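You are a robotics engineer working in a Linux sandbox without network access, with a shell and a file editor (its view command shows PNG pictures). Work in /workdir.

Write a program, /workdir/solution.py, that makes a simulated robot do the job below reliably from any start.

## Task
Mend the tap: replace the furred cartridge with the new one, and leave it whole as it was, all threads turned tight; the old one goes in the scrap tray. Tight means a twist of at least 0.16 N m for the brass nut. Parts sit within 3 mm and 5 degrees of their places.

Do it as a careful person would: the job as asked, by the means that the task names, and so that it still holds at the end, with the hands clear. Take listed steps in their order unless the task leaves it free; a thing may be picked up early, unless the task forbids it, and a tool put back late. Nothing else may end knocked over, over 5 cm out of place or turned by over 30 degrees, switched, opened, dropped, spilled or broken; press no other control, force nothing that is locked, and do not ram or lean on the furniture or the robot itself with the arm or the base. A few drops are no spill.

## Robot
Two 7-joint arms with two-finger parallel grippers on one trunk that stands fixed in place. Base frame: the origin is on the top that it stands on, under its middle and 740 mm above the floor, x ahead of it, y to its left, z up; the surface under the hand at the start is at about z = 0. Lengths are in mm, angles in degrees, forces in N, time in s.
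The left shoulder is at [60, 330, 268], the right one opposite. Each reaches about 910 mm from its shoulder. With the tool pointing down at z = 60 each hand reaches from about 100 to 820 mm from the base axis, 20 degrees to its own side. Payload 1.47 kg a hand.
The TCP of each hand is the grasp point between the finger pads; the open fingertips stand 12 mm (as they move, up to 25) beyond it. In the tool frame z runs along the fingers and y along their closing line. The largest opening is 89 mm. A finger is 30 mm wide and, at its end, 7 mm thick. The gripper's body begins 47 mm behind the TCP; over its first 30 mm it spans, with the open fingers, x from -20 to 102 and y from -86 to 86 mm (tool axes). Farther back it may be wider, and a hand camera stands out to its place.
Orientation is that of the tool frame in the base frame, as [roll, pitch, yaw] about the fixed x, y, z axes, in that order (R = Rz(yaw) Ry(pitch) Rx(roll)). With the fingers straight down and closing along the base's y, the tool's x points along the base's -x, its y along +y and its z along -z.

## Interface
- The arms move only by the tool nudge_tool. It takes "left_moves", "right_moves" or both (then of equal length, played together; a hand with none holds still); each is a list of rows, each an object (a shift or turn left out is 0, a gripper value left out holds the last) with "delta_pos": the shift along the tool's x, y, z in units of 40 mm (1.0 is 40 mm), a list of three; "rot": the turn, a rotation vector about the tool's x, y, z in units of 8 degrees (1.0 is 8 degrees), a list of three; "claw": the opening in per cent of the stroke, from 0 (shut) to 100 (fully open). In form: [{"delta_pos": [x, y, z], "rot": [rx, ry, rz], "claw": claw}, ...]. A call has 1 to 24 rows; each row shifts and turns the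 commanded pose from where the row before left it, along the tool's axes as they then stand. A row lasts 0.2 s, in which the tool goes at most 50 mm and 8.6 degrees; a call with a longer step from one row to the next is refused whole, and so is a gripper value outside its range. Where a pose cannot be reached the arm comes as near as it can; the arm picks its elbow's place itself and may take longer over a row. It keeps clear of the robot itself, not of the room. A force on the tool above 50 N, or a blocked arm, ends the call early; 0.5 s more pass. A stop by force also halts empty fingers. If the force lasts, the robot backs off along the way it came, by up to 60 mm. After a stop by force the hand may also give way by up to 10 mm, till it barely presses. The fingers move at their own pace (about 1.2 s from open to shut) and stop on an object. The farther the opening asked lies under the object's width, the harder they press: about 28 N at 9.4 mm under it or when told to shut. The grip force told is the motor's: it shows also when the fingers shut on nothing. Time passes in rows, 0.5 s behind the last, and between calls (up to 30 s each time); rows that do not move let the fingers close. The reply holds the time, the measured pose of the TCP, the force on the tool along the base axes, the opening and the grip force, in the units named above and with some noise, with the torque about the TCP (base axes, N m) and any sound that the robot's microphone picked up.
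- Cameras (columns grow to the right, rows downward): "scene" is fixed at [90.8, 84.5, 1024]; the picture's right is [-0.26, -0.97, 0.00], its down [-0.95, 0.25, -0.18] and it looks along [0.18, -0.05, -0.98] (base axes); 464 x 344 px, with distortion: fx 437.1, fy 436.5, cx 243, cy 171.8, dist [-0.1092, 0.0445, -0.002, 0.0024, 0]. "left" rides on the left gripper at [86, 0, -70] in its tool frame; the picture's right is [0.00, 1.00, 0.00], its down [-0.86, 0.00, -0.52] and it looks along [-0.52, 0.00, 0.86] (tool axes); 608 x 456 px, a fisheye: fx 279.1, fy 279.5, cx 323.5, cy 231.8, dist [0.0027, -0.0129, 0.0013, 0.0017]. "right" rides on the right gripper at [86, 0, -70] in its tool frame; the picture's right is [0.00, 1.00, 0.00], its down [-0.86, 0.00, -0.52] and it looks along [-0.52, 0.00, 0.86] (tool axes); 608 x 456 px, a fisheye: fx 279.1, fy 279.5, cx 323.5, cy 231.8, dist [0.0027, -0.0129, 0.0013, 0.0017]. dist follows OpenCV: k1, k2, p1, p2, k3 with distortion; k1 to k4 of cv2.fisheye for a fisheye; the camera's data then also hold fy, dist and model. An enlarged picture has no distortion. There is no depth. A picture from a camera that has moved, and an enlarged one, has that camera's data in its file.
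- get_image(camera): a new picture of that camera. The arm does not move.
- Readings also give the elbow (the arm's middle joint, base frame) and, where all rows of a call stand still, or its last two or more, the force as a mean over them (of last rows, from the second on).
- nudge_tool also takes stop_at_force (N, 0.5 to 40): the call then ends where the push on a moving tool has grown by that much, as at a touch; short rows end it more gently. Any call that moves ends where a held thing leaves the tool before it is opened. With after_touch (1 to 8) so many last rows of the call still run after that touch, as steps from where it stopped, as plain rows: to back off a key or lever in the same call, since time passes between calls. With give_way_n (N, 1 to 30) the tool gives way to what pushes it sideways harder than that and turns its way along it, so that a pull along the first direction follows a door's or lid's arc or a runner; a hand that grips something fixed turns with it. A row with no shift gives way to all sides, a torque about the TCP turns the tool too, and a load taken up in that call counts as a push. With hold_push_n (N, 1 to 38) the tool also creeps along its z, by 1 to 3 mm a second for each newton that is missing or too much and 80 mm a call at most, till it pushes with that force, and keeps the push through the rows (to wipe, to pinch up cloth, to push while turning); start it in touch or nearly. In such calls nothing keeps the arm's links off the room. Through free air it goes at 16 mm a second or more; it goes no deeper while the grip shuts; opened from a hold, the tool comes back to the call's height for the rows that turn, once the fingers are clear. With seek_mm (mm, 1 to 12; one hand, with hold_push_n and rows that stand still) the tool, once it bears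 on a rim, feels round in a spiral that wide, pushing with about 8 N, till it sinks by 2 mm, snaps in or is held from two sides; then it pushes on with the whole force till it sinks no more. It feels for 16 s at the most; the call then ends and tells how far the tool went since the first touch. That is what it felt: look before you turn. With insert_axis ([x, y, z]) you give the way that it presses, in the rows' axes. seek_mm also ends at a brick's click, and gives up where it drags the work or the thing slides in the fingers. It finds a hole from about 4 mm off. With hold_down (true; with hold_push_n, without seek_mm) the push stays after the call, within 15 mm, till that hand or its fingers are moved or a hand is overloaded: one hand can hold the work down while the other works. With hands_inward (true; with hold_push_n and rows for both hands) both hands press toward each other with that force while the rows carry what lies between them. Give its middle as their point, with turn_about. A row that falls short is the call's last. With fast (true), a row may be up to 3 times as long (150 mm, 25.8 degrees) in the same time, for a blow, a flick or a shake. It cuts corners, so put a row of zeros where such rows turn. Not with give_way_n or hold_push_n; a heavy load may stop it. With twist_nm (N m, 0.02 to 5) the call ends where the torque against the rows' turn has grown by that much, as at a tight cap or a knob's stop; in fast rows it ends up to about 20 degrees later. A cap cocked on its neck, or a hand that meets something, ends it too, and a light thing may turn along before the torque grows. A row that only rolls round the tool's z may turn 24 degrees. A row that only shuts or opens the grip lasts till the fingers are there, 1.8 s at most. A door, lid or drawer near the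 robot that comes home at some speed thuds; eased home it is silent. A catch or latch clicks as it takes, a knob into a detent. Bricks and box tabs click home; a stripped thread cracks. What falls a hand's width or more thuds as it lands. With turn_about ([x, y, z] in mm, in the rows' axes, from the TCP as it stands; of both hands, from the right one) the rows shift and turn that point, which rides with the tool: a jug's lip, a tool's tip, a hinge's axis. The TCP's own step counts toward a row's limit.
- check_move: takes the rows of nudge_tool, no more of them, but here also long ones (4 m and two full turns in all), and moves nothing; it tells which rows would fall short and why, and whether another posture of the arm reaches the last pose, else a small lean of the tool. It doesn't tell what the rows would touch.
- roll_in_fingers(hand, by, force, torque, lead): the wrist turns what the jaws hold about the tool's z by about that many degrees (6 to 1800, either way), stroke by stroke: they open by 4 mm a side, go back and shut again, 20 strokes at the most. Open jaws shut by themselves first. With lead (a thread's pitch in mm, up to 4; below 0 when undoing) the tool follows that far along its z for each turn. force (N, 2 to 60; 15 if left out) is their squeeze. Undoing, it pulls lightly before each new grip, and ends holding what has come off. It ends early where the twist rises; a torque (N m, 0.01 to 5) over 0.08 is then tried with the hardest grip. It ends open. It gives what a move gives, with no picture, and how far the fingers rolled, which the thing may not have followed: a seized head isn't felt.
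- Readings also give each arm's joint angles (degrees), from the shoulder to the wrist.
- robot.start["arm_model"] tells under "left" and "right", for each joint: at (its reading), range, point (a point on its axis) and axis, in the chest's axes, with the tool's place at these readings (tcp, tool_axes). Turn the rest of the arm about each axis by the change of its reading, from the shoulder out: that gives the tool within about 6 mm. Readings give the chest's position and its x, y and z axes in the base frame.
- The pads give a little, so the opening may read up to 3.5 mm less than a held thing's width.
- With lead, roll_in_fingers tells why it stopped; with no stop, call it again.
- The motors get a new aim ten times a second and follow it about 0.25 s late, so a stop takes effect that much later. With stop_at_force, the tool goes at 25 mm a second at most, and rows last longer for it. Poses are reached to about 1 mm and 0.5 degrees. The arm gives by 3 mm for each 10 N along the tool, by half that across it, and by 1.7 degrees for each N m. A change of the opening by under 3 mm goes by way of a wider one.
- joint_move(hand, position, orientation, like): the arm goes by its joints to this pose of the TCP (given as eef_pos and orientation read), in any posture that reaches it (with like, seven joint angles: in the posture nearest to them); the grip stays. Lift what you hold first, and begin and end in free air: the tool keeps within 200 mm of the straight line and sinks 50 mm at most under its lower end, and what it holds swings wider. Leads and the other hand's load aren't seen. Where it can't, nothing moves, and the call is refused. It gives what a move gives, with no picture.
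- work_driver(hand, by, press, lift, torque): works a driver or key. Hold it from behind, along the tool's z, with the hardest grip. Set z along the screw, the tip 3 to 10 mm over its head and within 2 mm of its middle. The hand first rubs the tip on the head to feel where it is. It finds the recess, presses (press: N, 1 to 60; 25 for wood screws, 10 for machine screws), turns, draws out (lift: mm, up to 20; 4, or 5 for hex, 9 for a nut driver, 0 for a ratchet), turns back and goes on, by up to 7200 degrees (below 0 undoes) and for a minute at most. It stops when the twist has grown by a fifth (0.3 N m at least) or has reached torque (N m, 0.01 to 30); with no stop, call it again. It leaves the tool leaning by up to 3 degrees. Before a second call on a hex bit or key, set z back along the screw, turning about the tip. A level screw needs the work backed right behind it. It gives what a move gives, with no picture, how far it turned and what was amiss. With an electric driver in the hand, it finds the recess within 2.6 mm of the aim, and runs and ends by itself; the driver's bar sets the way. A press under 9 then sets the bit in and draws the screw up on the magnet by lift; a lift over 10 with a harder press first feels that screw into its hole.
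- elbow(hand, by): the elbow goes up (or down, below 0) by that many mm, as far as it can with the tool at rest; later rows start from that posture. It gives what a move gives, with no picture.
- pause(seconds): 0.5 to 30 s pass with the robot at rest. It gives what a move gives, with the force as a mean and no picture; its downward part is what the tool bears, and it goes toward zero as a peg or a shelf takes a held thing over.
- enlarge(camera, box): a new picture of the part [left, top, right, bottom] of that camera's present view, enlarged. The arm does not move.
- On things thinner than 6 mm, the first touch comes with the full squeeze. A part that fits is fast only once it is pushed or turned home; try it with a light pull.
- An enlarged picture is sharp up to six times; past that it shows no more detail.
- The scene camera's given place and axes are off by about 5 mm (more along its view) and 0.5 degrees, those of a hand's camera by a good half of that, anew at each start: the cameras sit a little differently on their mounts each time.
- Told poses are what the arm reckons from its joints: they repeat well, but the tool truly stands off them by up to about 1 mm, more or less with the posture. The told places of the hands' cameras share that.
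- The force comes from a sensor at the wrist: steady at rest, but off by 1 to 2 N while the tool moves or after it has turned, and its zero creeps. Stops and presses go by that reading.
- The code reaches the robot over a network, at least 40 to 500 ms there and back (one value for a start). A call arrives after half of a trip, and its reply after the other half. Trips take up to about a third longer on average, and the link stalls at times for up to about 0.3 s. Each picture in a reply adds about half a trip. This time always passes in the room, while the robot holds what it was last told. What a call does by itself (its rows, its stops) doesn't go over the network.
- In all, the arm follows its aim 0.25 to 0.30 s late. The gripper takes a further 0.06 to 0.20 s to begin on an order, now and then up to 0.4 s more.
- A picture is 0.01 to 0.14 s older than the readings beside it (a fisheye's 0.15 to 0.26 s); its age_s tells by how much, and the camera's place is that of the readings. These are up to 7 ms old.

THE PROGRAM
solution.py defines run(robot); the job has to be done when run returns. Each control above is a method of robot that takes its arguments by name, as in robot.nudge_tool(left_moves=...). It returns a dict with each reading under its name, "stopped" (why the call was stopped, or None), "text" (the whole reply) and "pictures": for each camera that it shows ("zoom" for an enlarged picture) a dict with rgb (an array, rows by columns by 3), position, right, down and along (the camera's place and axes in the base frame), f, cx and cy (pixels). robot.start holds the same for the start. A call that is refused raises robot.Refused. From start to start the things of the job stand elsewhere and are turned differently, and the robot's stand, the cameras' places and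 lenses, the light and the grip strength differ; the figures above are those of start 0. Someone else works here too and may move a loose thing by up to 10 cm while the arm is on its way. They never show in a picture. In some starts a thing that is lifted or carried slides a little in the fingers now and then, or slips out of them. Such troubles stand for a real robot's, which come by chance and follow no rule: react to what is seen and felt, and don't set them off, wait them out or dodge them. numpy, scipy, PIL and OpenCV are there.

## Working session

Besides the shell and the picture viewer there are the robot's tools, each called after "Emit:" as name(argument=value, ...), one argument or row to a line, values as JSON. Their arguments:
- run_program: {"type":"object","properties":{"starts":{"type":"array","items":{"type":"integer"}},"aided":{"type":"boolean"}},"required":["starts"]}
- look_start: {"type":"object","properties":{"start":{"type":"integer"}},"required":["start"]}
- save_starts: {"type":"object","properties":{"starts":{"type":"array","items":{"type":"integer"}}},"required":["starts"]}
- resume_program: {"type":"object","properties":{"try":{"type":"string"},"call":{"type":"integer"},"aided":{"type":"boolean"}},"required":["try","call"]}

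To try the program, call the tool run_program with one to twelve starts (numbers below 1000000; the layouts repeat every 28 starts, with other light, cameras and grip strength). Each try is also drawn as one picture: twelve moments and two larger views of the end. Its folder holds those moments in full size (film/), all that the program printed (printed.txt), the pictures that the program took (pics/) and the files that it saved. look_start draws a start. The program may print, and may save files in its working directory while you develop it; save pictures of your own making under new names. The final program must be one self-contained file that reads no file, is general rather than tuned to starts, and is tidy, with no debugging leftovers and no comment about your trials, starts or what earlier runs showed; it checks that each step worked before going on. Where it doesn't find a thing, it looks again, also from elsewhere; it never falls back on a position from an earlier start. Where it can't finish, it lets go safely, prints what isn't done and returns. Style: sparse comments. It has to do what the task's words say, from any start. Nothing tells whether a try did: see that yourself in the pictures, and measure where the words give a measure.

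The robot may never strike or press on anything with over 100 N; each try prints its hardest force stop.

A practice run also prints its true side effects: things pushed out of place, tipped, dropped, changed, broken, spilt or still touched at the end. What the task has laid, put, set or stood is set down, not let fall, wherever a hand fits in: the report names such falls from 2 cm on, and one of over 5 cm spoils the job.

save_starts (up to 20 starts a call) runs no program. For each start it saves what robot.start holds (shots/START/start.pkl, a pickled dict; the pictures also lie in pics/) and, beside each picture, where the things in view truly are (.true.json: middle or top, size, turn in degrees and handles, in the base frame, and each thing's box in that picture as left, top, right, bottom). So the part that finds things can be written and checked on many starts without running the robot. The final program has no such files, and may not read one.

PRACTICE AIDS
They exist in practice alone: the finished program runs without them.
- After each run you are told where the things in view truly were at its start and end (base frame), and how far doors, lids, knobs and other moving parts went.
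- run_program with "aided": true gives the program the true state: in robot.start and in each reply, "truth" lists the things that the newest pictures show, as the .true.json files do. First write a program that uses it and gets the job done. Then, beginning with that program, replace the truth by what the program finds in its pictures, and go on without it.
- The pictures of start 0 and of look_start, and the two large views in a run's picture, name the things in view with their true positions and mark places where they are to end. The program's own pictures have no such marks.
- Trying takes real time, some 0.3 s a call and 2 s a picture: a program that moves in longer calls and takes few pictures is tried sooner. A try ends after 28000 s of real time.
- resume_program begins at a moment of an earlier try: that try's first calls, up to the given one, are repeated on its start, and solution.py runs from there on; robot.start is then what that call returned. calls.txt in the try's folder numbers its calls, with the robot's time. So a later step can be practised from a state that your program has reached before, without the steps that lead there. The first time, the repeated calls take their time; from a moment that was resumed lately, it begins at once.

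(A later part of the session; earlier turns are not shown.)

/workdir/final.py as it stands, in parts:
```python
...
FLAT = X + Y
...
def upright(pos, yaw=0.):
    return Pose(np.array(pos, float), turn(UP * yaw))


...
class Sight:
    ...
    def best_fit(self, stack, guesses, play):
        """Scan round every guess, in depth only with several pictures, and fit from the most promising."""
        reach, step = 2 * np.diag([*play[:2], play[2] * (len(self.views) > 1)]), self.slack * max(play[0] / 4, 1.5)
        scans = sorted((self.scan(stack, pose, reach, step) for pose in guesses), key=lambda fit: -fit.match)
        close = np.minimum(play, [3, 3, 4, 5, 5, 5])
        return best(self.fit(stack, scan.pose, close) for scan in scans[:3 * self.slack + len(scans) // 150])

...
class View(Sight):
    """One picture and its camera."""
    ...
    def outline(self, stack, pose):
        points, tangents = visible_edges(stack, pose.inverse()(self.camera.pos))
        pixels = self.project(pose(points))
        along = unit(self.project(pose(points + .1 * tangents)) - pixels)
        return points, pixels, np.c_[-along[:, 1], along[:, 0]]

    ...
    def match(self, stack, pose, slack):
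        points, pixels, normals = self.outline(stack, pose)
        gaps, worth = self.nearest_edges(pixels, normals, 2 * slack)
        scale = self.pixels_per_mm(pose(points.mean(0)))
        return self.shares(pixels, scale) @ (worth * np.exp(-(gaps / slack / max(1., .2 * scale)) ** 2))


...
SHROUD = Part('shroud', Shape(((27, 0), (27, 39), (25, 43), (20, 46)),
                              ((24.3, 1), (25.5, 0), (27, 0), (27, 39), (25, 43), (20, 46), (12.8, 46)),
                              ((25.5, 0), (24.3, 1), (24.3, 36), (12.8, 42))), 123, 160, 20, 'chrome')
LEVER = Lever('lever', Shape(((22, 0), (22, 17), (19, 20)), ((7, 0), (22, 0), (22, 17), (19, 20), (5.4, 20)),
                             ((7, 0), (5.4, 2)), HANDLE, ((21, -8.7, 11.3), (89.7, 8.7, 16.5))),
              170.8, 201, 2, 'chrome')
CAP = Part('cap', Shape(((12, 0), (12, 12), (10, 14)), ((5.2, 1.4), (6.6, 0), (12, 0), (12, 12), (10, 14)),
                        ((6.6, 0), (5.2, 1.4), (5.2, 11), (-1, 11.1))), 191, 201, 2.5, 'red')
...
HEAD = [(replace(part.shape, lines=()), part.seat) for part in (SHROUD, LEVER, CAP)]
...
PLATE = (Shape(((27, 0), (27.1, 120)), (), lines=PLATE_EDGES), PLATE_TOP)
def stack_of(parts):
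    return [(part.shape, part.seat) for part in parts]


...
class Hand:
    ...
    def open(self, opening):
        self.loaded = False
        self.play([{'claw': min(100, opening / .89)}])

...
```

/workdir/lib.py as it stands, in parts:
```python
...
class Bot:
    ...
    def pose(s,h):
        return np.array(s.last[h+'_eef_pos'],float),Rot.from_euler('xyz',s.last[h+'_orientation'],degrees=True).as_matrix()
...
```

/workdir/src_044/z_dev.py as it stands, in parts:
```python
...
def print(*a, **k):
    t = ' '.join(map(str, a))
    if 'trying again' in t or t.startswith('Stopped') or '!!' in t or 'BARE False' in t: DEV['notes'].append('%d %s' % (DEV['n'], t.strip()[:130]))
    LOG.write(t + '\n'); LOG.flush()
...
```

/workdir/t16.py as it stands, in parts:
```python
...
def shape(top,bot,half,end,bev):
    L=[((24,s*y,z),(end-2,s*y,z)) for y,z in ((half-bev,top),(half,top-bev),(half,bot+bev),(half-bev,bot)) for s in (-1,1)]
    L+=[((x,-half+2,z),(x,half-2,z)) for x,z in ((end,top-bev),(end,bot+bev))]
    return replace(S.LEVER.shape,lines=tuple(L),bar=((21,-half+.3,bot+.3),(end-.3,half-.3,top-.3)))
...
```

Emit:
run_program(
  starts=[252,253,254,255,256,257,258,259,260,261,264,265],
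  aided=false,
)

```text
start 252: the program ran to its end; ended at 498 s after 246 calls; force stops 0; side effects: none; picture: runs/044_start252/film.png
truly, at the start (base frame, mm): mixer tap middle [321.0, 179.0, 72.0], turned -96.0 degrees; new cartridge middle [377.0, -71.0, 50.0], turned 25.0 degrees; chrome shroud middle [316.0, 131.0, 146.0], turned -96.0 degrees; tap lever middle [320.0, 165.0, 181.0], turned -96.0 degrees; lever cap middle [316.0, 131.0, 198.0], turned -96.0 degrees; scrap tray top [267.0, -156.0, 12.0], turned 79.0 degrees; scrap tray middle [267.0, -156.0, 22.0], turned 79.0 degrees; blue work board middle [343.0, 94.0, 4.0], turned -89.0 degrees; mixer tap leaflet middle [612.0, 118.0, 133.0], turned -91.0 degrees
truly, at the end (base frame, mm): mixer tap middle [320.0, 178.0, 72.0], turned -96.0 degrees; new cartridge middle [315.0, 131.0, 159.0], turned 109.0 degrees; chrome shroud middle [315.0, 131.0, 146.0], turned -96.0 degrees; tap lever middle [319.0, 165.0, 181.0], turned -96.0 degrees; lever cap middle [315.0, 131.0, 198.0], turned -97.0 degrees; furred cartridge middle [263.0, -156.0, 54.0], turned -102.0 degrees; scrap tray top [266.0, -156.0, 12.0], turned 79.0 degrees; blue work board middle [342.0, 93.0, 4.0], turned -89.0 degrees; mixer tap leaflet middle [612.0, 118.0, 133.0], turned -91.0 degrees; scrap tray middle [266.0, -156.0, 22.0], turned 79.0 degrees

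start 253: the program ran to its end; ended at 669 s after 295 calls; force stops 0; side effects: none; picture: runs/044_start253/film.png
truly, at the start (base frame, mm): mixer tap middle [276.0, 178.0, 72.0], turned -104.0 degrees; new cartridge middle [95.0, -58.0, 17.0], turned -88.0 degrees; chrome shroud middle [264.0, 132.0, 146.0], turned -104.0 degrees; tap lever middle [273.0, 165.0, 181.0], turned -104.0 degrees; lever cap middle [264.0, 132.0, 198.0], turned -104.0 degrees; scrap tray top [330.0, -94.0, 12.0], turned -87.0 degrees; mixer tap leaflet middle [564.0, 156.0, 133.0], turned -91.0 degrees; scrap tray middle [330.0, -94.0, 22.0], turned -87.0 degrees; blue work board middle [285.0, 124.0, 4.0], turned -87.0 degrees
truly, at the end (base frame, mm): mixer tap middle [277.0, 178.0, 72.0], turned -104.0 degrees; new cartridge middle [265.0, 132.0, 159.0], turned -138.0 degrees; chrome shroud middle [266.0, 132.0, 146.0], turned -134.0 degrees; tap lever middle [274.0, 165.0, 181.0], turned -104.0 degrees; lever cap middle [265.0, 131.0, 198.0], turned 46.0 degrees; furred cartridge middle [333.0, -92.0, 54.0], turned -87.0 degrees; scrap tray top [331.0, -94.0, 12.0], turned -87.0 degrees; blue work board middle [285.0, 124.0, 4.0], turned -87.0 degrees; mixer tap leaflet middle [564.0, 156.0, 133.0], turned -91.0 degrees; scrap tray middle [331.0, -94.0, 22.0], turned -87.0 degrees

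start 254: the program ran to its end; ended at 500 s after 248 calls; force stops 0; side effects: none; picture: runs/044_start254/film.png
truly, at the start (base frame, mm): mixer tap middle [318.0, 83.0, 72.0], turned -62.0 degrees; new cartridge middle [261.0, -198.0, 50.0], turned 48.0 degrees; chrome shroud middle [341.0, 41.0, 146.0], turned -62.0 degrees; tap lever middle [325.0, 71.0, 181.0], turned -62.0 degrees; lever cap middle [341.0, 41.0, 198.0], turned -62.0 degrees; scrap tray top [388.0, -137.0, 12.0], turned 74.0 degrees; scrap tray middle [388.0, -137.0, 22.0], turned 74.0 degrees; mixer tap leaflet middle [615.0, 30.0, 133.0], turned -90.0 degrees; blue work board middle [325.0, 30.0, 4.0], turned -82.0 degrees
truly, at the end (base frame, mm): mixer tap middle [319.0, 83.0, 72.0], turned -62.0 degrees; new cartridge middle [341.0, 41.0, 159.0], turned 177.0 degrees; chrome shroud middle [341.0, 42.0, 146.0], turned -61.0 degrees; tap lever middle [326.0, 72.0, 181.0], turned -63.0 degrees; lever cap middle [341.0, 41.0, 198.0], turned -110.0 degrees; furred cartridge middle [388.0, -136.0, 54.0], turned -99.0 degrees; scrap tray top [388.0, -137.0, 12.0], turned 74.0 degrees; blue work board middle [325.0, 30.0, 4.0], turned -82.0 degrees; mixer tap leaflet middle [615.0, 30.0, 133.0], turned -90.0 degrees; scrap tray middle [388.0, -137.0, 22.0], turned 74.0 degrees

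start 255: the program ran to its end; ended at 560 s after 250 calls; force stops 0; side effects: none; picture: runs/044_start255/film.png
truly, at the start (base frame, mm): mixer tap middle [294.0, 254.0, 72.0], turned -71.0 degrees; new cartridge middle [197.0, -41.0, 50.0], turned 105.0 degrees; chrome shroud middle [309.0, 209.0, 146.0], turned -71.0 degrees; tap lever middle [298.0, 241.0, 181.0], turned -71.0 degrees; lever cap middle [309.0, 209.0, 198.0], turned -71.0 degrees; scrap tray top [329.0, 30.0, 12.0], turned -86.0 degrees; mixer tap leaflet middle [563.0, 272.0, 133.0], turned -90.0 degrees; blue work board middle [312.0, 194.0, 4.0], turned -92.0 degrees
truly, at the end (base frame, mm): mixer tap middle [294.0, 254.0, 72.0], turned -71.0 degrees; new cartridge middle [310.0, 210.0, 159.0], turned -131.0 degrees; chrome shroud middle [310.0, 209.0, 146.0], turned -71.0 degrees; tap lever middle [299.0, 242.0, 181.0], turned -71.0 degrees; lever cap middle [310.0, 209.0, 198.0], turned -72.0 degrees; furred cartridge middle [329.0, 31.0, 54.0], turned -85.0 degrees; scrap tray top [329.0, 30.0, 12.0], turned -86.0 degrees; blue work board middle [312.0, 195.0, 4.0], turned -92.0 degrees; mixer tap leaflet middle [563.0, 272.0, 133.0], turned -90.0 degrees; scrap tray middle [329.0, 30.0, 22.0], turned -86.0 degrees

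start 256: the program ran to its end; ended at 720 s after 314 calls; force stops 0; side effects: none; picture: runs/044_start256/film.png
truly, at the start (base frame, mm): mixer tap middle [337.0, 124.0, 72.0], turned -71.0 degrees; new cartridge middle [150.0, -64.0, 17.0], turned 93.0 degrees; chrome shroud middle [353.0, 79.0, 146.0], turned -71.0 degrees; tap lever middle [342.0, 111.0, 181.0], turned -71.0 degrees; lever cap middle [353.0, 79.0, 198.0], turned -71.0 degrees; scrap tray top [385.0, -133.0, 12.0], turned -86.0 degrees; scrap tray middle [385.0, -133.0, 22.0], turned -86.0 degrees; mixer tap leaflet middle [615.0, 80.0, 133.0], turned -90.0 degrees; blue work board middle [334.0, 84.0, 4.0], turned -86.0 degrees
truly, at the end (base frame, mm): mixer tap middle [337.0, 124.0, 72.0], turned -71.0 degrees; new cartridge middle [353.0, 80.0, 159.0], turned -14.0 degrees; chrome shroud middle [353.0, 79.0, 146.0], turned -70.0 degrees; tap lever middle [341.0, 112.0, 181.0], turned -70.0 degrees; lever cap middle [353.0, 79.0, 198.0], turned -71.0 degrees; furred cartridge middle [384.0, -132.0, 54.0], turned -85.0 degrees; scrap tray top [385.0, -133.0, 12.0], turned -86.0 degrees; blue work board middle [334.0, 84.0, 4.0], turned -86.0 degrees; mixer tap leaflet middle [615.0, 80.0, 133.0], turned -90.0 degrees; scrap tray middle [385.0, -133.0, 22.0], turned -86.0 degrees
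fit the lever: the fingers met something; trying again

start 257: the program ran to its end; ended at 518 s after 251 calls; force stops 0; side effects: none; picture: runs/044_start257/film.png
truly, at the start (base frame, mm): mixer tap middle [379.0, 247.0, 72.0], turned -85.0 degrees; new cartridge middle [230.0, 8.0, 50.0], turned -106.0 degrees; chrome shroud middle [384.0, 200.0, 146.0], turned -85.0 degrees; tap lever middle [381.0, 234.0, 181.0], turned -85.0 degrees; lever cap middle [384.0, 200.0, 198.0], turned -85.0 degrees; scrap tray top [411.0, 30.0, 12.0], turned -92.0 degrees; scrap tray middle [411.0, 30.0, 22.0], turned -92.0 degrees; mixer tap leaflet middle [609.0, 110.0, 133.0], turned -88.0 degrees; blue work board middle [346.0, 151.0, 4.0], turned -87.0 degrees
truly, at the end (base frame, mm): mixer tap middle [380.0, 247.0, 72.0], turned -85.0 degrees; new cartridge middle [384.0, 200.0, 159.0], turned -13.0 degrees; chrome shroud middle [385.0, 200.0, 146.0], turned -111.0 degrees; tap lever middle [382.0, 233.0, 181.0], turned -86.0 degrees; lever cap middle [384.0, 199.0, 198.0], turned -86.0 degrees; furred cartridge middle [413.0, 31.0, 54.0], turned -93.0 degrees; scrap tray top [412.0, 30.0, 12.0], turned -92.0 degrees; blue work board middle [347.0, 151.0, 4.0], turned -87.0 degrees; mixer tap leaflet middle [609.0, 110.0, 133.0], turned -88.0 degrees; scrap tray middle [412.0, 30.0, 22.0], turned -92.0 degrees

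start 258: the program ran to its end; ended at 549 s after 267 calls; force stops 0; side effects: none; picture: runs/044_start258/film.png
truly, at the start (base frame, mm): mixer tap middle [345.0, 150.0, 72.0], turned -88.0 degrees; new cartridge middle [394.0, -85.0, 50.0], turned 176.0 degrees; chrome shroud middle [347.0, 103.0, 146.0], turned -88.0 degrees; tap lever middle [345.0, 137.0, 181.0], turned -88.0 degrees; lever cap middle [347.0, 103.0, 198.0], turned -88.0 degrees; scrap tray top [297.0, -164.0, 12.0], turned 1.0 degrees; mixer tap leaflet middle [613.0, 54.0, 133.0], turned -90.0 degrees; blue work board middle [346.0, 50.0, 4.0], turned -91.0 degrees; scrap tray middle [297.0, -164.0, 22.0], turned 1.0 degrees
truly, at the end (base frame, mm): mixer tap middle [345.0, 152.0, 72.0], turned -88.0 degrees; new cartridge middle [347.0, 104.0, 159.0], turned -153.0 degrees; chrome shroud middle [347.0, 104.0, 146.0], turned -88.0 degrees; tap lever middle [346.0, 139.0, 181.0], turned -88.0 degrees; lever cap middle [347.0, 104.0, 198.0], turned 20.0 degrees; furred cartridge middle [298.0, -164.0, 54.0], turned 0.0 degrees; scrap tray top [297.0, -163.0, 12.0], turned 1.0 degrees; blue work board middle [347.0, 51.0, 4.0], turned -91.0 degrees; mixer tap leaflet middle [613.0, 54.0, 133.0], turned -90.0 degrees; scrap tray middle [297.0, -163.0, 22.0], turned 1.0 degrees
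fit the cap: the fingers did not close on it; trying again

start 259: the program ran to its end; ended at 854 s after 362 calls; force stops 0; side effects: none; picture: runs/044_start259/film.png
truly, at the start (base frame, mm): mixer tap middle [279.0, 140.0, 72.0], turned -62.0 degrees; new cartridge middle [182.0, -37.0, 50.0], turned -179.0 degrees; chrome shroud middle [301.0, 98.0, 146.0], turned -62.0 degrees; tap lever middle [286.0, 129.0, 181.0], turned -62.0 degrees; lever cap middle [301.0, 98.0, 198.0], turned -62.0 degrees; scrap tray top [337.0, -123.0, 12.0], turned -87.0 degrees; mixer tap leaflet middle [565.0, 80.0, 133.0], turned -90.0 degrees; blue work board middle [292.0, 95.0, 4.0], turned -87.0 degrees; scrap tray middle [337.0, -123.0, 22.0], turned -87.0 degrees
truly, at the end (base frame, mm): mixer tap middle [280.0, 141.0, 72.0], turned -62.0 degrees; new cartridge middle [303.0, 99.0, 159.0], turned -63.0 degrees; chrome shroud middle [303.0, 99.0, 146.0], turned 177.0 degrees; tap lever middle [288.0, 130.0, 181.0], turned -63.0 degrees; lever cap middle [302.0, 99.0, 198.0], turned -5.0 degrees; furred cartridge middle [336.0, -121.0, 54.0], turned -88.0 degrees; scrap tray top [338.0, -122.0, 12.0], turned -87.0 degrees; blue work board middle [292.0, 96.0, 4.0], turned -87.0 degrees; mixer tap leaflet middle [565.0, 80.0, 133.0], turned -90.0 degrees; scrap tray middle [338.0, -122.0, 22.0], turned -87.0 degrees
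take off the shroud: it slipped out of the fingers; trying again
take off the shroud: it slipped out of the fingers; trying again

start 260: the program ran to its end; ended at 493 s after 244 calls; force stops 0; side effects: none; picture: runs/044_start260/film.png
truly, at the start (base frame, mm): mixer tap middle [335.0, 243.0, 72.0], turned -88.0 degrees; new cartridge middle [327.0, 45.0, 50.0], turned -17.0 degrees; chrome shroud middle [337.0, 196.0, 146.0], turned -88.0 degrees; tap lever middle [336.0, 230.0, 181.0], turned -88.0 degrees; lever cap middle [337.0, 196.0, 198.0], turned -88.0 degrees; scrap tray top [215.0, -11.0, 12.0], turned 74.0 degrees; scrap tray middle [215.0, -11.0, 22.0], turned 74.0 degrees; blue work board middle [336.0, 144.0, 4.0], turned -89.0 degrees; mixer tap leaflet middle [615.0, 130.0, 133.0], turned -90.0 degrees
truly, at the end (base frame, mm): mixer tap middle [336.0, 244.0, 72.0], turned -88.0 degrees; new cartridge middle [338.0, 196.0, 159.0], turned 60.0 degrees; chrome shroud middle [338.0, 196.0, 146.0], turned -88.0 degrees; tap lever middle [337.0, 230.0, 181.0], turned -88.0 degrees; lever cap middle [338.0, 196.0, 198.0], turned -88.0 degrees; furred cartridge middle [214.0, -9.0, 54.0], turned -106.0 degrees; scrap tray top [215.0, -11.0, 12.0], turned 74.0 degrees; blue work board middle [336.0, 144.0, 4.0], turned -89.0 degrees; mixer tap leaflet middle [615.0, 130.0, 133.0], turned -90.0 degrees; scrap tray middle [215.0, -11.0, 22.0], turned 74.0 degrees

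start 261: the program ran to its end; ended at 785 s after 343 calls; force stops 0; side effects: none; picture: runs/044_start261/film.png
truly, at the start (base frame, mm): mixer tap middle [314.0, 140.0, 72.0], turned -94.0 degrees; new cartridge middle [126.0, -89.0, 42.0], turned 49.0 degrees; chrome shroud middle [311.0, 93.0, 146.0], turned -94.0 degrees; tap lever middle [313.0, 127.0, 181.0], turned -94.0 degrees; lever cap middle [311.0, 93.0, 198.0], turned -94.0 degrees; scrap tray top [348.0, -113.0, 12.0], turned -88.0 degrees; scrap tray middle [348.0, -113.0, 22.0], turned -88.0 degrees; mixer tap leaflet middle [565.0, 80.0, 133.0], turned -90.0 degrees; blue work board middle [304.0, 105.0, 4.0], turned -88.0 degrees
truly, at the end (base frame, mm): mixer tap middle [312.0, 140.0, 72.0], turned -94.0 degrees; new cartridge middle [309.0, 92.0, 159.0], turned 134.0 degrees; chrome shroud middle [309.0, 92.0, 146.0], turned -94.0 degrees; tap lever middle [311.0, 127.0, 181.0], turned -94.0 degrees; lever cap middle [309.0, 92.0, 198.0], turned 82.0 degrees; furred cartridge middle [346.0, -113.0, 54.0], turned -93.0 degrees; scrap tray top [347.0, -114.0, 12.0], turned -88.0 degrees; blue work board middle [303.0, 105.0, 4.0], turned -88.0 degrees; mixer tap leaflet middle [565.0, 80.0, 133.0], turned -90.0 degrees; scrap tray middle [347.0, -114.0, 22.0], turned -88.0 degrees
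fit the nut: it slipped out of the fingers; trying again
fit the nut: it slipped out of the fingers; trying again

start 264: the program ran to its end; ended at 566 s after 262 calls; force stops 0; side effects: none; picture: runs/044_start264/film.png
truly, at the start (base frame, mm): mixer tap middle [369.0, 139.0, 72.0], turned -93.0 degrees; new cartridge middle [212.0, -55.0, 50.0], turned -37.0 degrees; chrome shroud middle [367.0, 92.0, 146.0], turned -93.0 degrees; tap lever middle [369.0, 126.0, 181.0], turned -93.0 degrees; lever cap middle [367.0, 92.0, 198.0], turned -93.0 degrees; scrap tray top [405.0, -78.0, 12.0], turned 43.0 degrees; scrap tray middle [405.0, -78.0, 22.0], turned 43.0 degrees; mixer tap leaflet middle [615.0, 30.0, 133.0], turned -90.0 degrees; blue work board middle [338.0, 35.0, 4.0], turned -93.0 degrees
truly, at the end (base frame, mm): mixer tap middle [370.0, 139.0, 72.0], turned -93.0 degrees; new cartridge middle [367.0, 92.0, 159.0], turned -129.0 degrees; chrome shroud middle [368.0, 92.0, 146.0], turned -93.0 degrees; tap lever middle [366.0, 58.0, 181.0], turned 86.0 degrees; lever cap middle [367.0, 92.0, 198.0], turned -93.0 degrees; furred cartridge middle [406.0, -79.0, 54.0], turned -105.0 degrees; scrap tray top [406.0, -78.0, 12.0], turned 43.0 degrees; blue work board middle [338.0, 35.0, 4.0], turned -93.0 degrees; mixer tap leaflet middle [615.0, 30.0, 133.0], turned -90.0 degrees; scrap tray middle [406.0, -78.0, 22.0], turned 43.0 degrees

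start 265: the program ran to its end; ended at 554 s after 265 calls; force stops 0; side effects: none; picture: runs/044_start265/film.png
truly, at the start (base frame, mm): mixer tap middle [298.0, 117.0, 72.0], turned -87.0 degrees; new cartridge middle [354.0, -79.0, 50.0], turned 59.0 degrees; chrome shroud middle [301.0, 69.0, 146.0], turned -87.0 degrees; tap lever middle [299.0, 103.0, 181.0], turned -87.0 degrees; lever cap middle [301.0, 69.0, 198.0], turned -87.0 degrees; scrap tray top [237.0, -117.0, 12.0], turned 100.0 degrees; scrap tray middle [237.0, -117.0, 22.0], turned 100.0 degrees; mixer tap leaflet middle [562.0, 66.0, 133.0], turned -91.0 degrees; blue work board middle [286.0, 35.0, 4.0], turned -84.0 degrees
truly, at the end (base frame, mm): mixer tap middle [298.0, 117.0, 72.0], turned -87.0 degrees; new cartridge middle [301.0, 70.0, 159.0], turned 93.0 degrees; chrome shroud middle [300.0, 70.0, 146.0], turned -87.0 degrees; tap lever middle [299.0, 104.0, 181.0], turned -87.0 degrees; lever cap middle [301.0, 70.0, 198.0], turned -42.0 degrees; furred cartridge middle [236.0, -116.0, 54.0], turned -80.0 degrees; scrap tray top [237.0, -117.0, 12.0], turned 100.0 degrees; blue work board middle [285.0, 35.0, 4.0], turned -84.0 degrees; mixer tap leaflet middle [562.0, 66.0, 133.0], turned -91.0 degrees; scrap tray middle [237.0, -117.0, 22.0], turned 100.0 degrees
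fit the lever: the fingers did not close on it; trying again
```

View /workdir/runs/044_start264/film.png

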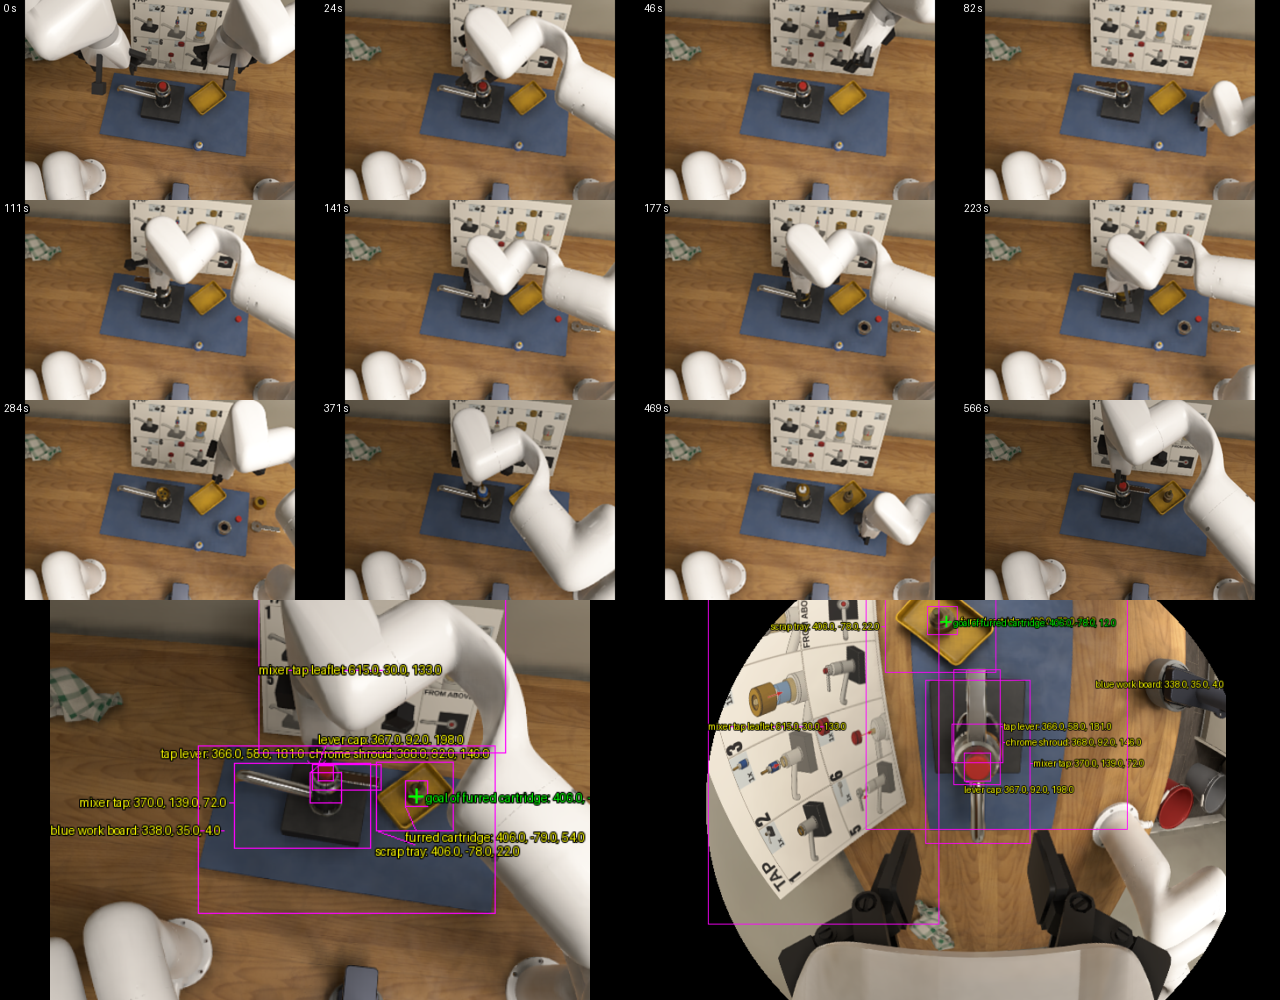

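```bash
cd /workdir; ls runs/044_start264/pics | head -80; cut -c1-200 runs/044_start264/calls.txt | head -50; cat src/z_resume.py; cat resume_args.py
```

```text
000_left.json
000_left.png
000_right.json
000_right.png
000_scene.json
000_scene.png
004_right.json
004_right.png
006_right.json
006_right.png
009_right.json
009_right.png
010_zoom.json
010_zoom.png
012_zoom.json
012_zoom.png
015_zoom.json
015_zoom.png
018_zoom.json
018_zoom.png
021_zoom.json
021_zoom.png
024_zoom.json
024_zoom.png
027_zoom.json
027_zoom.png
031_right.json
031_right.png
032_zoom.json
032_zoom.png
036_zoom.json
036_zoom.png
046_right.json
046_right.png
048_zoom.json
048_zoom.png
056_zoom.json
056_zoom.png
061_zoom.json
061_zoom.png
072_right.json
072_right.png
074_zoom.json
074_zoom.png
082_zoom.json
082_zoom.png
094_right.json
094_right.png
096_zoom.json
096_zoom.png
103_zoom.json
103_zoom.png
145_right.json
145_right.png
147_zoom.json
147_zoom.png
153_zoom.json
153_zoom.png
162_right.json
162_right.png
164_zoom.json
164_zoom.png
172_zoom.json
172_zoom.png
174_right.json
174_right.png
177_zoom.json
177_zoom.png
183_zoom.json
183_zoom.png
184_zoom.json
184_zoom.png
198_zoom.json
198_zoom.png
201_zoom.json
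201_zoom.png
208_zoom.json
208_zoom.png
209_zoom.json
209_zoom.png
1 3.1 s nudge_tool
2 5.5 s nudge_tool
3 5.6 s get_image
4 8.7 s nudge_tool
5 8.8 s get_image
6 12.3 s nudge_tool
7 12.4 s get_image
8 12.8 s enlarge
9 16.4 s nudge_tool
10 16.5 s enlarge
11 19.1 s nudge_tool
12 19.2 s enlarge
13 24.2 s nudge_tool
14 24.3 s enlarge
15 29.4 s nudge_tool
16 29.4 s enlarge
17 34.4 s nudge_tool
18 34.5 s enlarge
19 39.8 s nudge_tool
20 39.9 s enlarge
21 45.7 s nudge_tool
22 49.0 s nudge_tool
23 49.1 s get_image
24 49.3 s enlarge
25 55.4 s nudge_tool
26 59.0 s nudge_tool
27 59.1 s enlarge
28 60.5 s nudge_tool
29 62.9 s nudge_tool
30 64.4 s nudge_tool
31 66.8 s nudge_tool
32 69.3 s check_move
33 74.2 s nudge_tool
34 74.2 s get_image
35 76.6 s nudge_tool
36 76.7 s enlarge
37 78.8 s nudge_tool
38 81.5 s nudge_tool
39 82.8 s nudge_tool
40 87.3 s nudge_tool
41 88.7 s nudge_tool
42 88.8 s enlarge
43 97.5 s nudge_tool
44 98.8 s nudge_tool
45 100.2 s nudge_tool
46 100.3 s enlarge
47 102.9 s nudge_tool
48 105.7 s nudge_tool
49 107.7 s nudge_tool
50 111.0 s nudge_tool
# dev: replay the survey from the pictures of an earlier try, then go on from a later step
import glob, json
def resumed(robot, folder, on_tap, lost, near, first):
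    start = dict(robot.pause(seconds=.5), pictures={c: robot.get_image(camera=c)['pictures'][c] for c in ('left', 'right')})
    robot.start = start
    job = Job(robot); hand = job.hand
    def pics(kind):
        for f in sorted(glob.glob(f'/workdir/runs/{folder}/pics/*_{kind}.png'))[kind == 'right':]:
            d = json.load(open(f[:-4] + '.json')); d['rgb'] = cv2.imread(f)[..., ::-1]; yield View(d, hand.mount_error)
    wide, close = pics('right'), pics('zoom')
    hand.move = job.spare.move = lambda *a, **k: False
    hand.picture, hand.zoom = lambda: next(wide), lambda *a: next(close)
    job.survey()
    del hand.move, job.spare.move, hand.picture, hand.zoom
    print('!! edge', job.far_edge)
    job.on_tap = list(on_tap); job.where = {}; job.place_tap(job.tap)
    for part, pos in near.items():
        job.where[part] = upright(pos[:3], *pos[3:])
    hand.open(60); job.search(lost, job.where[lost].pos)
    steps = list(job.steps()); steps = steps[[n for n, _ in steps].index(first):]
    try:
        job.persist(*steps[0])
    except Failed as e: print('Stopped', e)
    job.stand_clear()
exec(open('/workdir/resume_args.py').read())
def _run(robot):
    if robot.start['right_eef_pos'][0] > 330:
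        resumed(robot, '041_start234', [OLD], NUT, {SHROUD: [313, -276, 0], LEVER: [429, -238, 0, 85], CAP: [336, -203, 0], NEW: [276, -41, 8], NUT: [365, 20, 0]}, 'take off the nut')
    else:
        resumed(robot, '041_start237', [NEW, NUT, SHROUD], LEVER, {OLD: [235, -118, 12], CAP: [311, -205, 8], LEVER: [298, 65, 0]}, 'fit the lever')
```

```bash
cd /workdir && cat > t40.py <<'E'
import sys, glob, json, pickle, importlib
import numpy as np, cv2
import final as S
from final import *
folder = sys.argv[1]
def load(f, err=np.zeros(6)):
    d = json.load(open(f[:-4] + '.json')); d['rgb'] = cv2.imread(f)[..., ::-1]; return View(d, err)
zs = sorted(glob.glob(f'runs/{folder}/pics/*_zoom.png'))
close = load(zs[0])
tapxy = eval(sys.argv[2])
fit = close.fit(HEAD, upright([*tapxy, 0]), (7, 7, 3, 0, 0, 0))
print(fit.pose.pos, fit.match)
turns = [upright(fit.pose.pos, yaw) for yaw in range(0, 360, 4)]
stack = [PLATE, *stack_of([SHROUD, LEVER, CAP])]
f2 = close.best_fit(stack, turns, (1, 1, 1, 0, 0, 2)); print(f2.pose.pos, f2.pose.yaw, f2.match)
for k in range(4):
    f = close.fit(stack, f2.pose @ upright(0*X, 90*k), (1,1,1,0,0,2)); print(k, f.pose.pos.round(1), round(f.pose.yaw,1), round(f.match,3))
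im = cv2.imread(zs[0]).copy()
for p in close.outline(stack, f2.pose)[1]: cv2.circle(im, tuple(int(v) for v in p), 1, (0,255,0), -1)
cv2.imwrite('v/a.png', np.hstack([cv2.imread(zs[0]), im]))
E
python3 t40.py 044_start264 "(367,92)"
```

```text
[366.22315796  90.30494031  -4.40949072] 0.5684701360751883
[366.137872    90.25530902  -4.66945927] -93.08775854039892 0.4429750132551706
0 [366.2  90.2  -4.8] -93.1 0.439
1 [365.8  88.3  -4.6] -1.7 0.149
2 [366.2  90.3  -4.7] 86.8 0.539
3 [364.4  88.1  -2.5] 177.5 0.174
```

View /workdir/v/a.png

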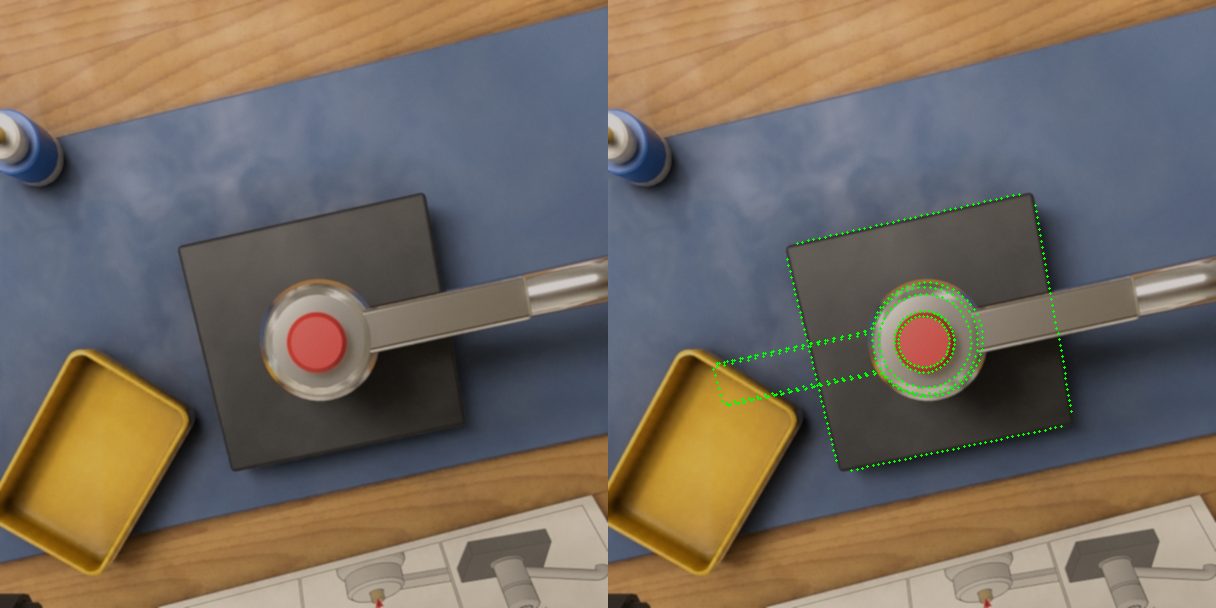

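```bash
cd /workdir && cat > t41.py <<'E'
import sys, glob, json, os
import numpy as np, cv2
from final import *
def load(f, err=np.zeros(6)):
    d = json.load(open(f[:-4] + '.json')); d['rgb'] = cv2.imread(f)[..., ::-1]; return View(d, err)
stack = [PLATE, *stack_of([SHROUD, LEVER, CAP])]
for folder in sorted(glob.glob('runs/0[234]*')):
    if int(folder[5:8]) < 28: continue
    zs = sorted(glob.glob(f'{folder}/pics/*_zoom.png'))
    if not zs or not os.path.basename(zs[0]).startswith('01'): continue
    close = load(zs[0])
    h, w = close.rgb.shape[:2]
    ray = close.camera.rot @ np.r_[(np.array([w, h]) / 2 - close.centre) / close.focal, 1]
    spot = (close.camera.pos + ray * (170 - close.camera.pos[2]) / ray[2]) * FLAT
    fit = close.fit(HEAD, upright(spot), (7, 7, 3, 0, 0, 0))
    if fit.match < .35: print(folder, 'no head', fit.match); continue
    turns = [upright(fit.pose.pos, yaw) for yaw in range(0, 360, 4)]
    f2 = close.best_fit(stack, turns, (1, 1, 1, 0, 0, 2))
    fs = [close.fit(stack, f2.pose @ upright(0*X, 90*k), (1,1,1,0,0,2)) for k in range(4)]
    ls = [close.match(stack_of([LEVER]), f.pose, 1) for f in fs]
    print(folder, round(fit.match, 2), round(f2.pose.yaw, 1), round(f2.match, 2), [round(f.match, 2) for f in fs], np.round(ls, 2), flush=True)
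E
timeout 560 python3 t41.py
```

```text
runs/028_start84 0.61 84.4 0.59 [0.58, 0.2, 0.46, 0.16] [0.48 0.14 0.23 0.07]
runs/028_start86 0.62 117.0 0.49 [0.53, 0.28, 0.43, 0.29] [0.44 0.24 0.21 0.25]
runs/028_start87 no head 0.07609407551448442
runs/028_start88 0.65 108.2 0.49 [0.56, 0.19, 0.43, 0.2] [0.45 0.12 0.27 0.09]
runs/028_start89 0.56 95.5 0.58 [0.58, 0.3, 0.52, 0.31] [0.51 0.3  0.35 0.31]
runs/028_start90 0.59 92.8 0.47 [0.46, 0.16, 0.39, 0.26] [0.34 0.13 0.2  0.2 ]
runs/028_start91 0.63 116.8 0.51 [0.55, 0.28, 0.44, 0.2] [0.45 0.25 0.24 0.13]
runs/028_start93 0.65 87.4 0.48 [0.49, 0.13, 0.42, 0.31] [0.42 0.09 0.26 0.28]
runs/028_start94 0.57 85.2 0.46 [0.45, 0.27, 0.39, 0.29] [0.4  0.24 0.28 0.27]
runs/028_start95 0.63 104.3 0.53 [0.54, 0.19, 0.42, 0.21] [0.47 0.12 0.25 0.12]
runs/030_start112 0.59 84.2 0.58 [0.58, 0.16, 0.46, 0.14] [0.46 0.13 0.22 0.1 ]
runs/030_start114 0.62 117.0 0.5 [0.59, 0.22, 0.5, 0.22] [0.41 0.09 0.21 0.12]
runs/030_start115 0.63 108.6 0.6 [0.6, 0.29, 0.52, 0.31] [0.49 0.28 0.28 0.3 ]
runs/030_start116 0.63 109.4 0.6 [0.61, 0.14, 0.43, 0.29] [0.4  0.13 0.22 0.25]
runs/030_start117 0.51 95.2 0.58 [0.57, 0.25, 0.52, 0.28] [0.4  0.22 0.28 0.26]
runs/030_start118 0.53 92.5 0.51 [0.5, 0.13, 0.39, 0.16] [0.48 0.08 0.22 0.13]
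runs/030_start119 0.65 116.8 0.52 [0.64, 0.29, 0.55, 0.18] [0.48 0.27 0.29 0.13]
runs/030_start121 0.58 85.8 0.52 [0.51, 0.28, 0.37, 0.29] [0.51 0.24 0.23 0.24]
runs/030_start122 0.55 85.0 0.47 [0.55, 0.2, 0.43, 0.27] [0.53 0.14 0.27 0.25]
runs/030_start123 0.64 104.1 0.53 [0.53, 0.11, 0.42, 0.29] [0.51 0.13 0.28 0.3 ]
runs/032_start112 0.6 84.2 0.57 [0.57, 0.16, 0.45, 0.13] [0.46 0.13 0.22 0.08]
runs/032_start114 0.64 117.1 0.5 [0.6, 0.22, 0.41, 0.29] [0.4  0.09 0.28 0.28]
runs/032_start115 0.61 108.6 0.59 [0.58, 0.28, 0.51, 0.31] [0.48 0.28 0.28 0.3 ]
runs/032_start116 0.63 109.4 0.57 [0.61, 0.15, 0.43, 0.29] [0.42 0.12 0.26 0.26]
runs/032_start117 0.51 95.2 0.57 [0.57, 0.26, 0.52, 0.29] [0.4  0.23 0.27 0.32]
runs/032_start118 0.52 92.5 0.51 [0.5, 0.25, 0.38, 0.19] [0.49 0.25 0.23 0.13]
runs/032_start119 0.64 116.7 0.51 [0.63, 0.28, 0.54, 0.3] [0.47 0.26 0.27 0.29]
runs/032_start121 0.59 85.7 0.52 [0.51, 0.28, 0.37, 0.29] [0.5  0.23 0.22 0.22]
runs/032_start122 0.55 -94.6 0.46 [0.5, 0.28, 0.6, 0.2] [0.28 0.26 0.53 0.13]
runs/032_start123 0.64 104.1 0.53 [0.52, 0.12, 0.42, 0.3] [0.51 0.1  0.26 0.3 ]
runs/033_start141 0.56 75.6 0.51 [0.51, 0.26, 0.43, 0.28] [0.39 0.24 0.22 0.24]
runs/033_start142 0.65 117.0 0.52 [0.53, 0.22, 0.43, 0.21] [0.43 0.1  0.27 0.11]
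runs/033_start144 0.63 109.5 0.59 [0.59, 0.22, 0.45, 0.3] [0.52 0.12 0.28 0.31]
runs/033_start146 0.64 92.3 0.61 [0.6, 0.16, 0.49, 0.15] [0.54 0.15 0.28 0.1 ]
runs/033_start147 0.63 116.9 0.52 [0.56, 0.23, 0.42, 0.23] [0.41 0.1  0.25 0.11]
runs/033_start148 0.57 92.3 0.6 [0.59, 0.19, 0.51, 0.27] [0.51 0.08 0.31 0.26]
runs/033_start149 0.65 87.0 0.52 [0.52, 0.18, 0.47, 0.18] [0.4  0.09 0.23 0.1 ]
runs/033_start152 0.63 86.8 0.61 [0.6, 0.16, 0.47, 0.2] [0.51 0.08 0.25 0.16]
runs/033_start153 0.62 92.2 0.48 [0.52, 0.3, 0.41, 0.27] [0.5  0.27 0.24 0.29]
runs/034_start168 0.61 84.4 0.51 [0.5, 0.18, 0.4, 0.18] [0.47 0.16 0.24 0.16]
runs/034_start170 0.67 117.1 0.53 [0.54, 0.32, 0.47, 0.32] [0.47 0.33 0.23 0.32]
runs/034_start172 0.66 109.5 0.56 [0.56, 0.24, 0.45, 0.25] [0.5  0.12 0.23 0.12]
runs/034_start174 0.6 92.2 0.62 [0.62, 0.24, 0.5, 0.26] [0.48 0.25 0.25 0.27]
runs/034_start175 0.63 116.1 0.52 [0.52, 0.28, 0.42, 0.29] [0.42 0.24 0.21 0.25]
runs/034_start177 0.61 85.5 0.59 [0.59, 0.25, 0.44, 0.28] [0.49 0.23 0.23 0.25]
runs/034_start179 0.62 104.9 0.44 [0.47, 0.28, 0.36, 0.12] [0.43 0.25 0.22 0.09]
runs/035_start197 0.62 75.5 0.68 [0.68, 0.24, 0.53, 0.17] [0.55 0.26 0.26 0.11]
runs/035_start198 0.66 116.8 0.53 [0.53, 0.31, 0.44, 0.32] [0.42 0.26 0.25 0.28]
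runs/035_start199 0.56 108.7 0.57 [0.57, 0.24, 0.43, 0.26] [0.51 0.24 0.29 0.26]
runs/035_start200 0.68 109.5 0.69 [0.69, 0.3, 0.57, 0.31] [0.54 0.31 0.3  0.32]
runs/035_start201 0.57 95.4 0.61 [0.61, 0.28, 0.55, 0.31] [0.45 0.26 0.31 0.3 ]
runs/035_start202 0.64 92.0 0.61 [0.62, 0.23, 0.5, 0.15] [0.49 0.13 0.21 0.11]
runs/035_start203 0.64 118.6 0.5 [0.49, 0.3, 0.44, 0.31] [0.43 0.27 0.3  0.3 ]
runs/035_start204 0.61 92.2 0.57 [0.56, 0.28, 0.47, 0.3] [0.51 0.25 0.26 0.28]
runs/035_start205 0.64 85.9 0.7 [0.7, 0.16, 0.55, 0.17] [0.56 0.09 0.25 0.1 ]
runs/035_start206 0.6 84.9 0.52 [0.52, 0.28, 0.47, 0.3] [0.45 0.26 0.27 0.29]
runs/035_start207 0.62 103.7 0.53 [0.59, 0.28, 0.42, 0.28] [0.41 0.25 0.23 0.27]
runs/038_start14 0.6 107.7 0.51 [0.51, 0.28, 0.45, 0.3] [0.38 0.22 0.22 0.24]
runs/038_start15 0.58 121.0 0.54 [0.55, 0.19, 0.47, 0.27] [0.42 0.11 0.23 0.25]
runs/038_start17 0.6 108.7 0.48 [0.48, 0.28, 0.42, 0.31] [0.45 0.29 0.28 0.31]
runs/041_start225 no head 0.31181327265172853
runs/041_start226 0.67 117.9 0.65 [0.64, 0.16, 0.54, 0.23] [0.52 0.1  0.3  0.14]
runs/041_start227 0.55 108.8 0.59 [0.59, 0.26, 0.5, 0.27] [0.45 0.23 0.26 0.23]
runs/041_start228 0.62 109.2 0.51 [0.62, 0.14, 0.43, 0.28] [0.48 0.08 0.21 0.27]
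runs/041_start233 0.61 85.5 0.58 [0.58, 0.16, 0.44, 0.17] [0.5  0.08 0.21 0.09]
runs/041_start234 0.57 84.9 0.48 [0.48, 0.28, 0.44, 0.3] [0.39 0.24 0.25 0.26]
runs/041_start236 0.66 87.7 0.52 [0.52, 0.15, 0.42, 0.31] [0.46 0.1  0.24 0.28]
runs/041_start237 0.64 93.0 0.52 [0.54, 0.19, 0.41, 0.15] [0.49 0.1  0.26 0.08]
runs/041_start238 0.6 107.7 0.53 [0.53, 0.28, 0.47, 0.29] [0.37 0.22 0.22 0.22]
runs/041_start239 0.57 120.6 0.55 [0.55, 0.22, 0.47, 0.24] [0.43 0.13 0.24 0.14]
runs/041_start241 0.6 109.7 0.59 [0.59, 0.28, 0.52, 0.3] [0.46 0.28 0.29 0.3 ]
runs/044_start252 0.65 85.0 0.47 [0.48, 0.3, 0.39, 0.31] [0.37 0.24 0.23 0.24]
runs/044_start253 0.61 76.0 0.65 [0.65, 0.2, 0.51, 0.2] [0.5  0.11 0.22 0.11]
runs/044_start254 0.68 116.8 0.53 [0.57, 0.31, 0.44, 0.32] [0.49 0.29 0.27 0.3 ]
runs/044_start255 0.59 108.6 0.61 [0.61, 0.21, 0.51, 0.19] [0.47 0.12 0.24 0.12]
runs/044_start256 0.65 109.6 0.62 [0.63, 0.29, 0.52, 0.3] [0.49 0.28 0.26 0.31]
runs/044_start258 0.64 92.3 0.67 [0.5, 0.16, 0.53, 0.28] [0.4  0.11 0.25 0.27]
runs/044_start259 0.58 116.3 0.47 [0.48, 0.26, 0.39, 0.28] [0.34 0.2  0.16 0.21]
runs/044_start261 0.6 86.1 0.56 [0.56, 0.19, 0.45, 0.28] [0.48 0.13 0.23 0.25]
runs/044_start264 0.57 -93.1 0.44 [0.44, 0.15, 0.55, 0.17] [0.23 0.06 0.44 0.15]
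runs/044_start265 0.65 93.1 0.58 [0.58, 0.23, 0.45, 0.25] [0.57 0.13 0.24 0.14]
```

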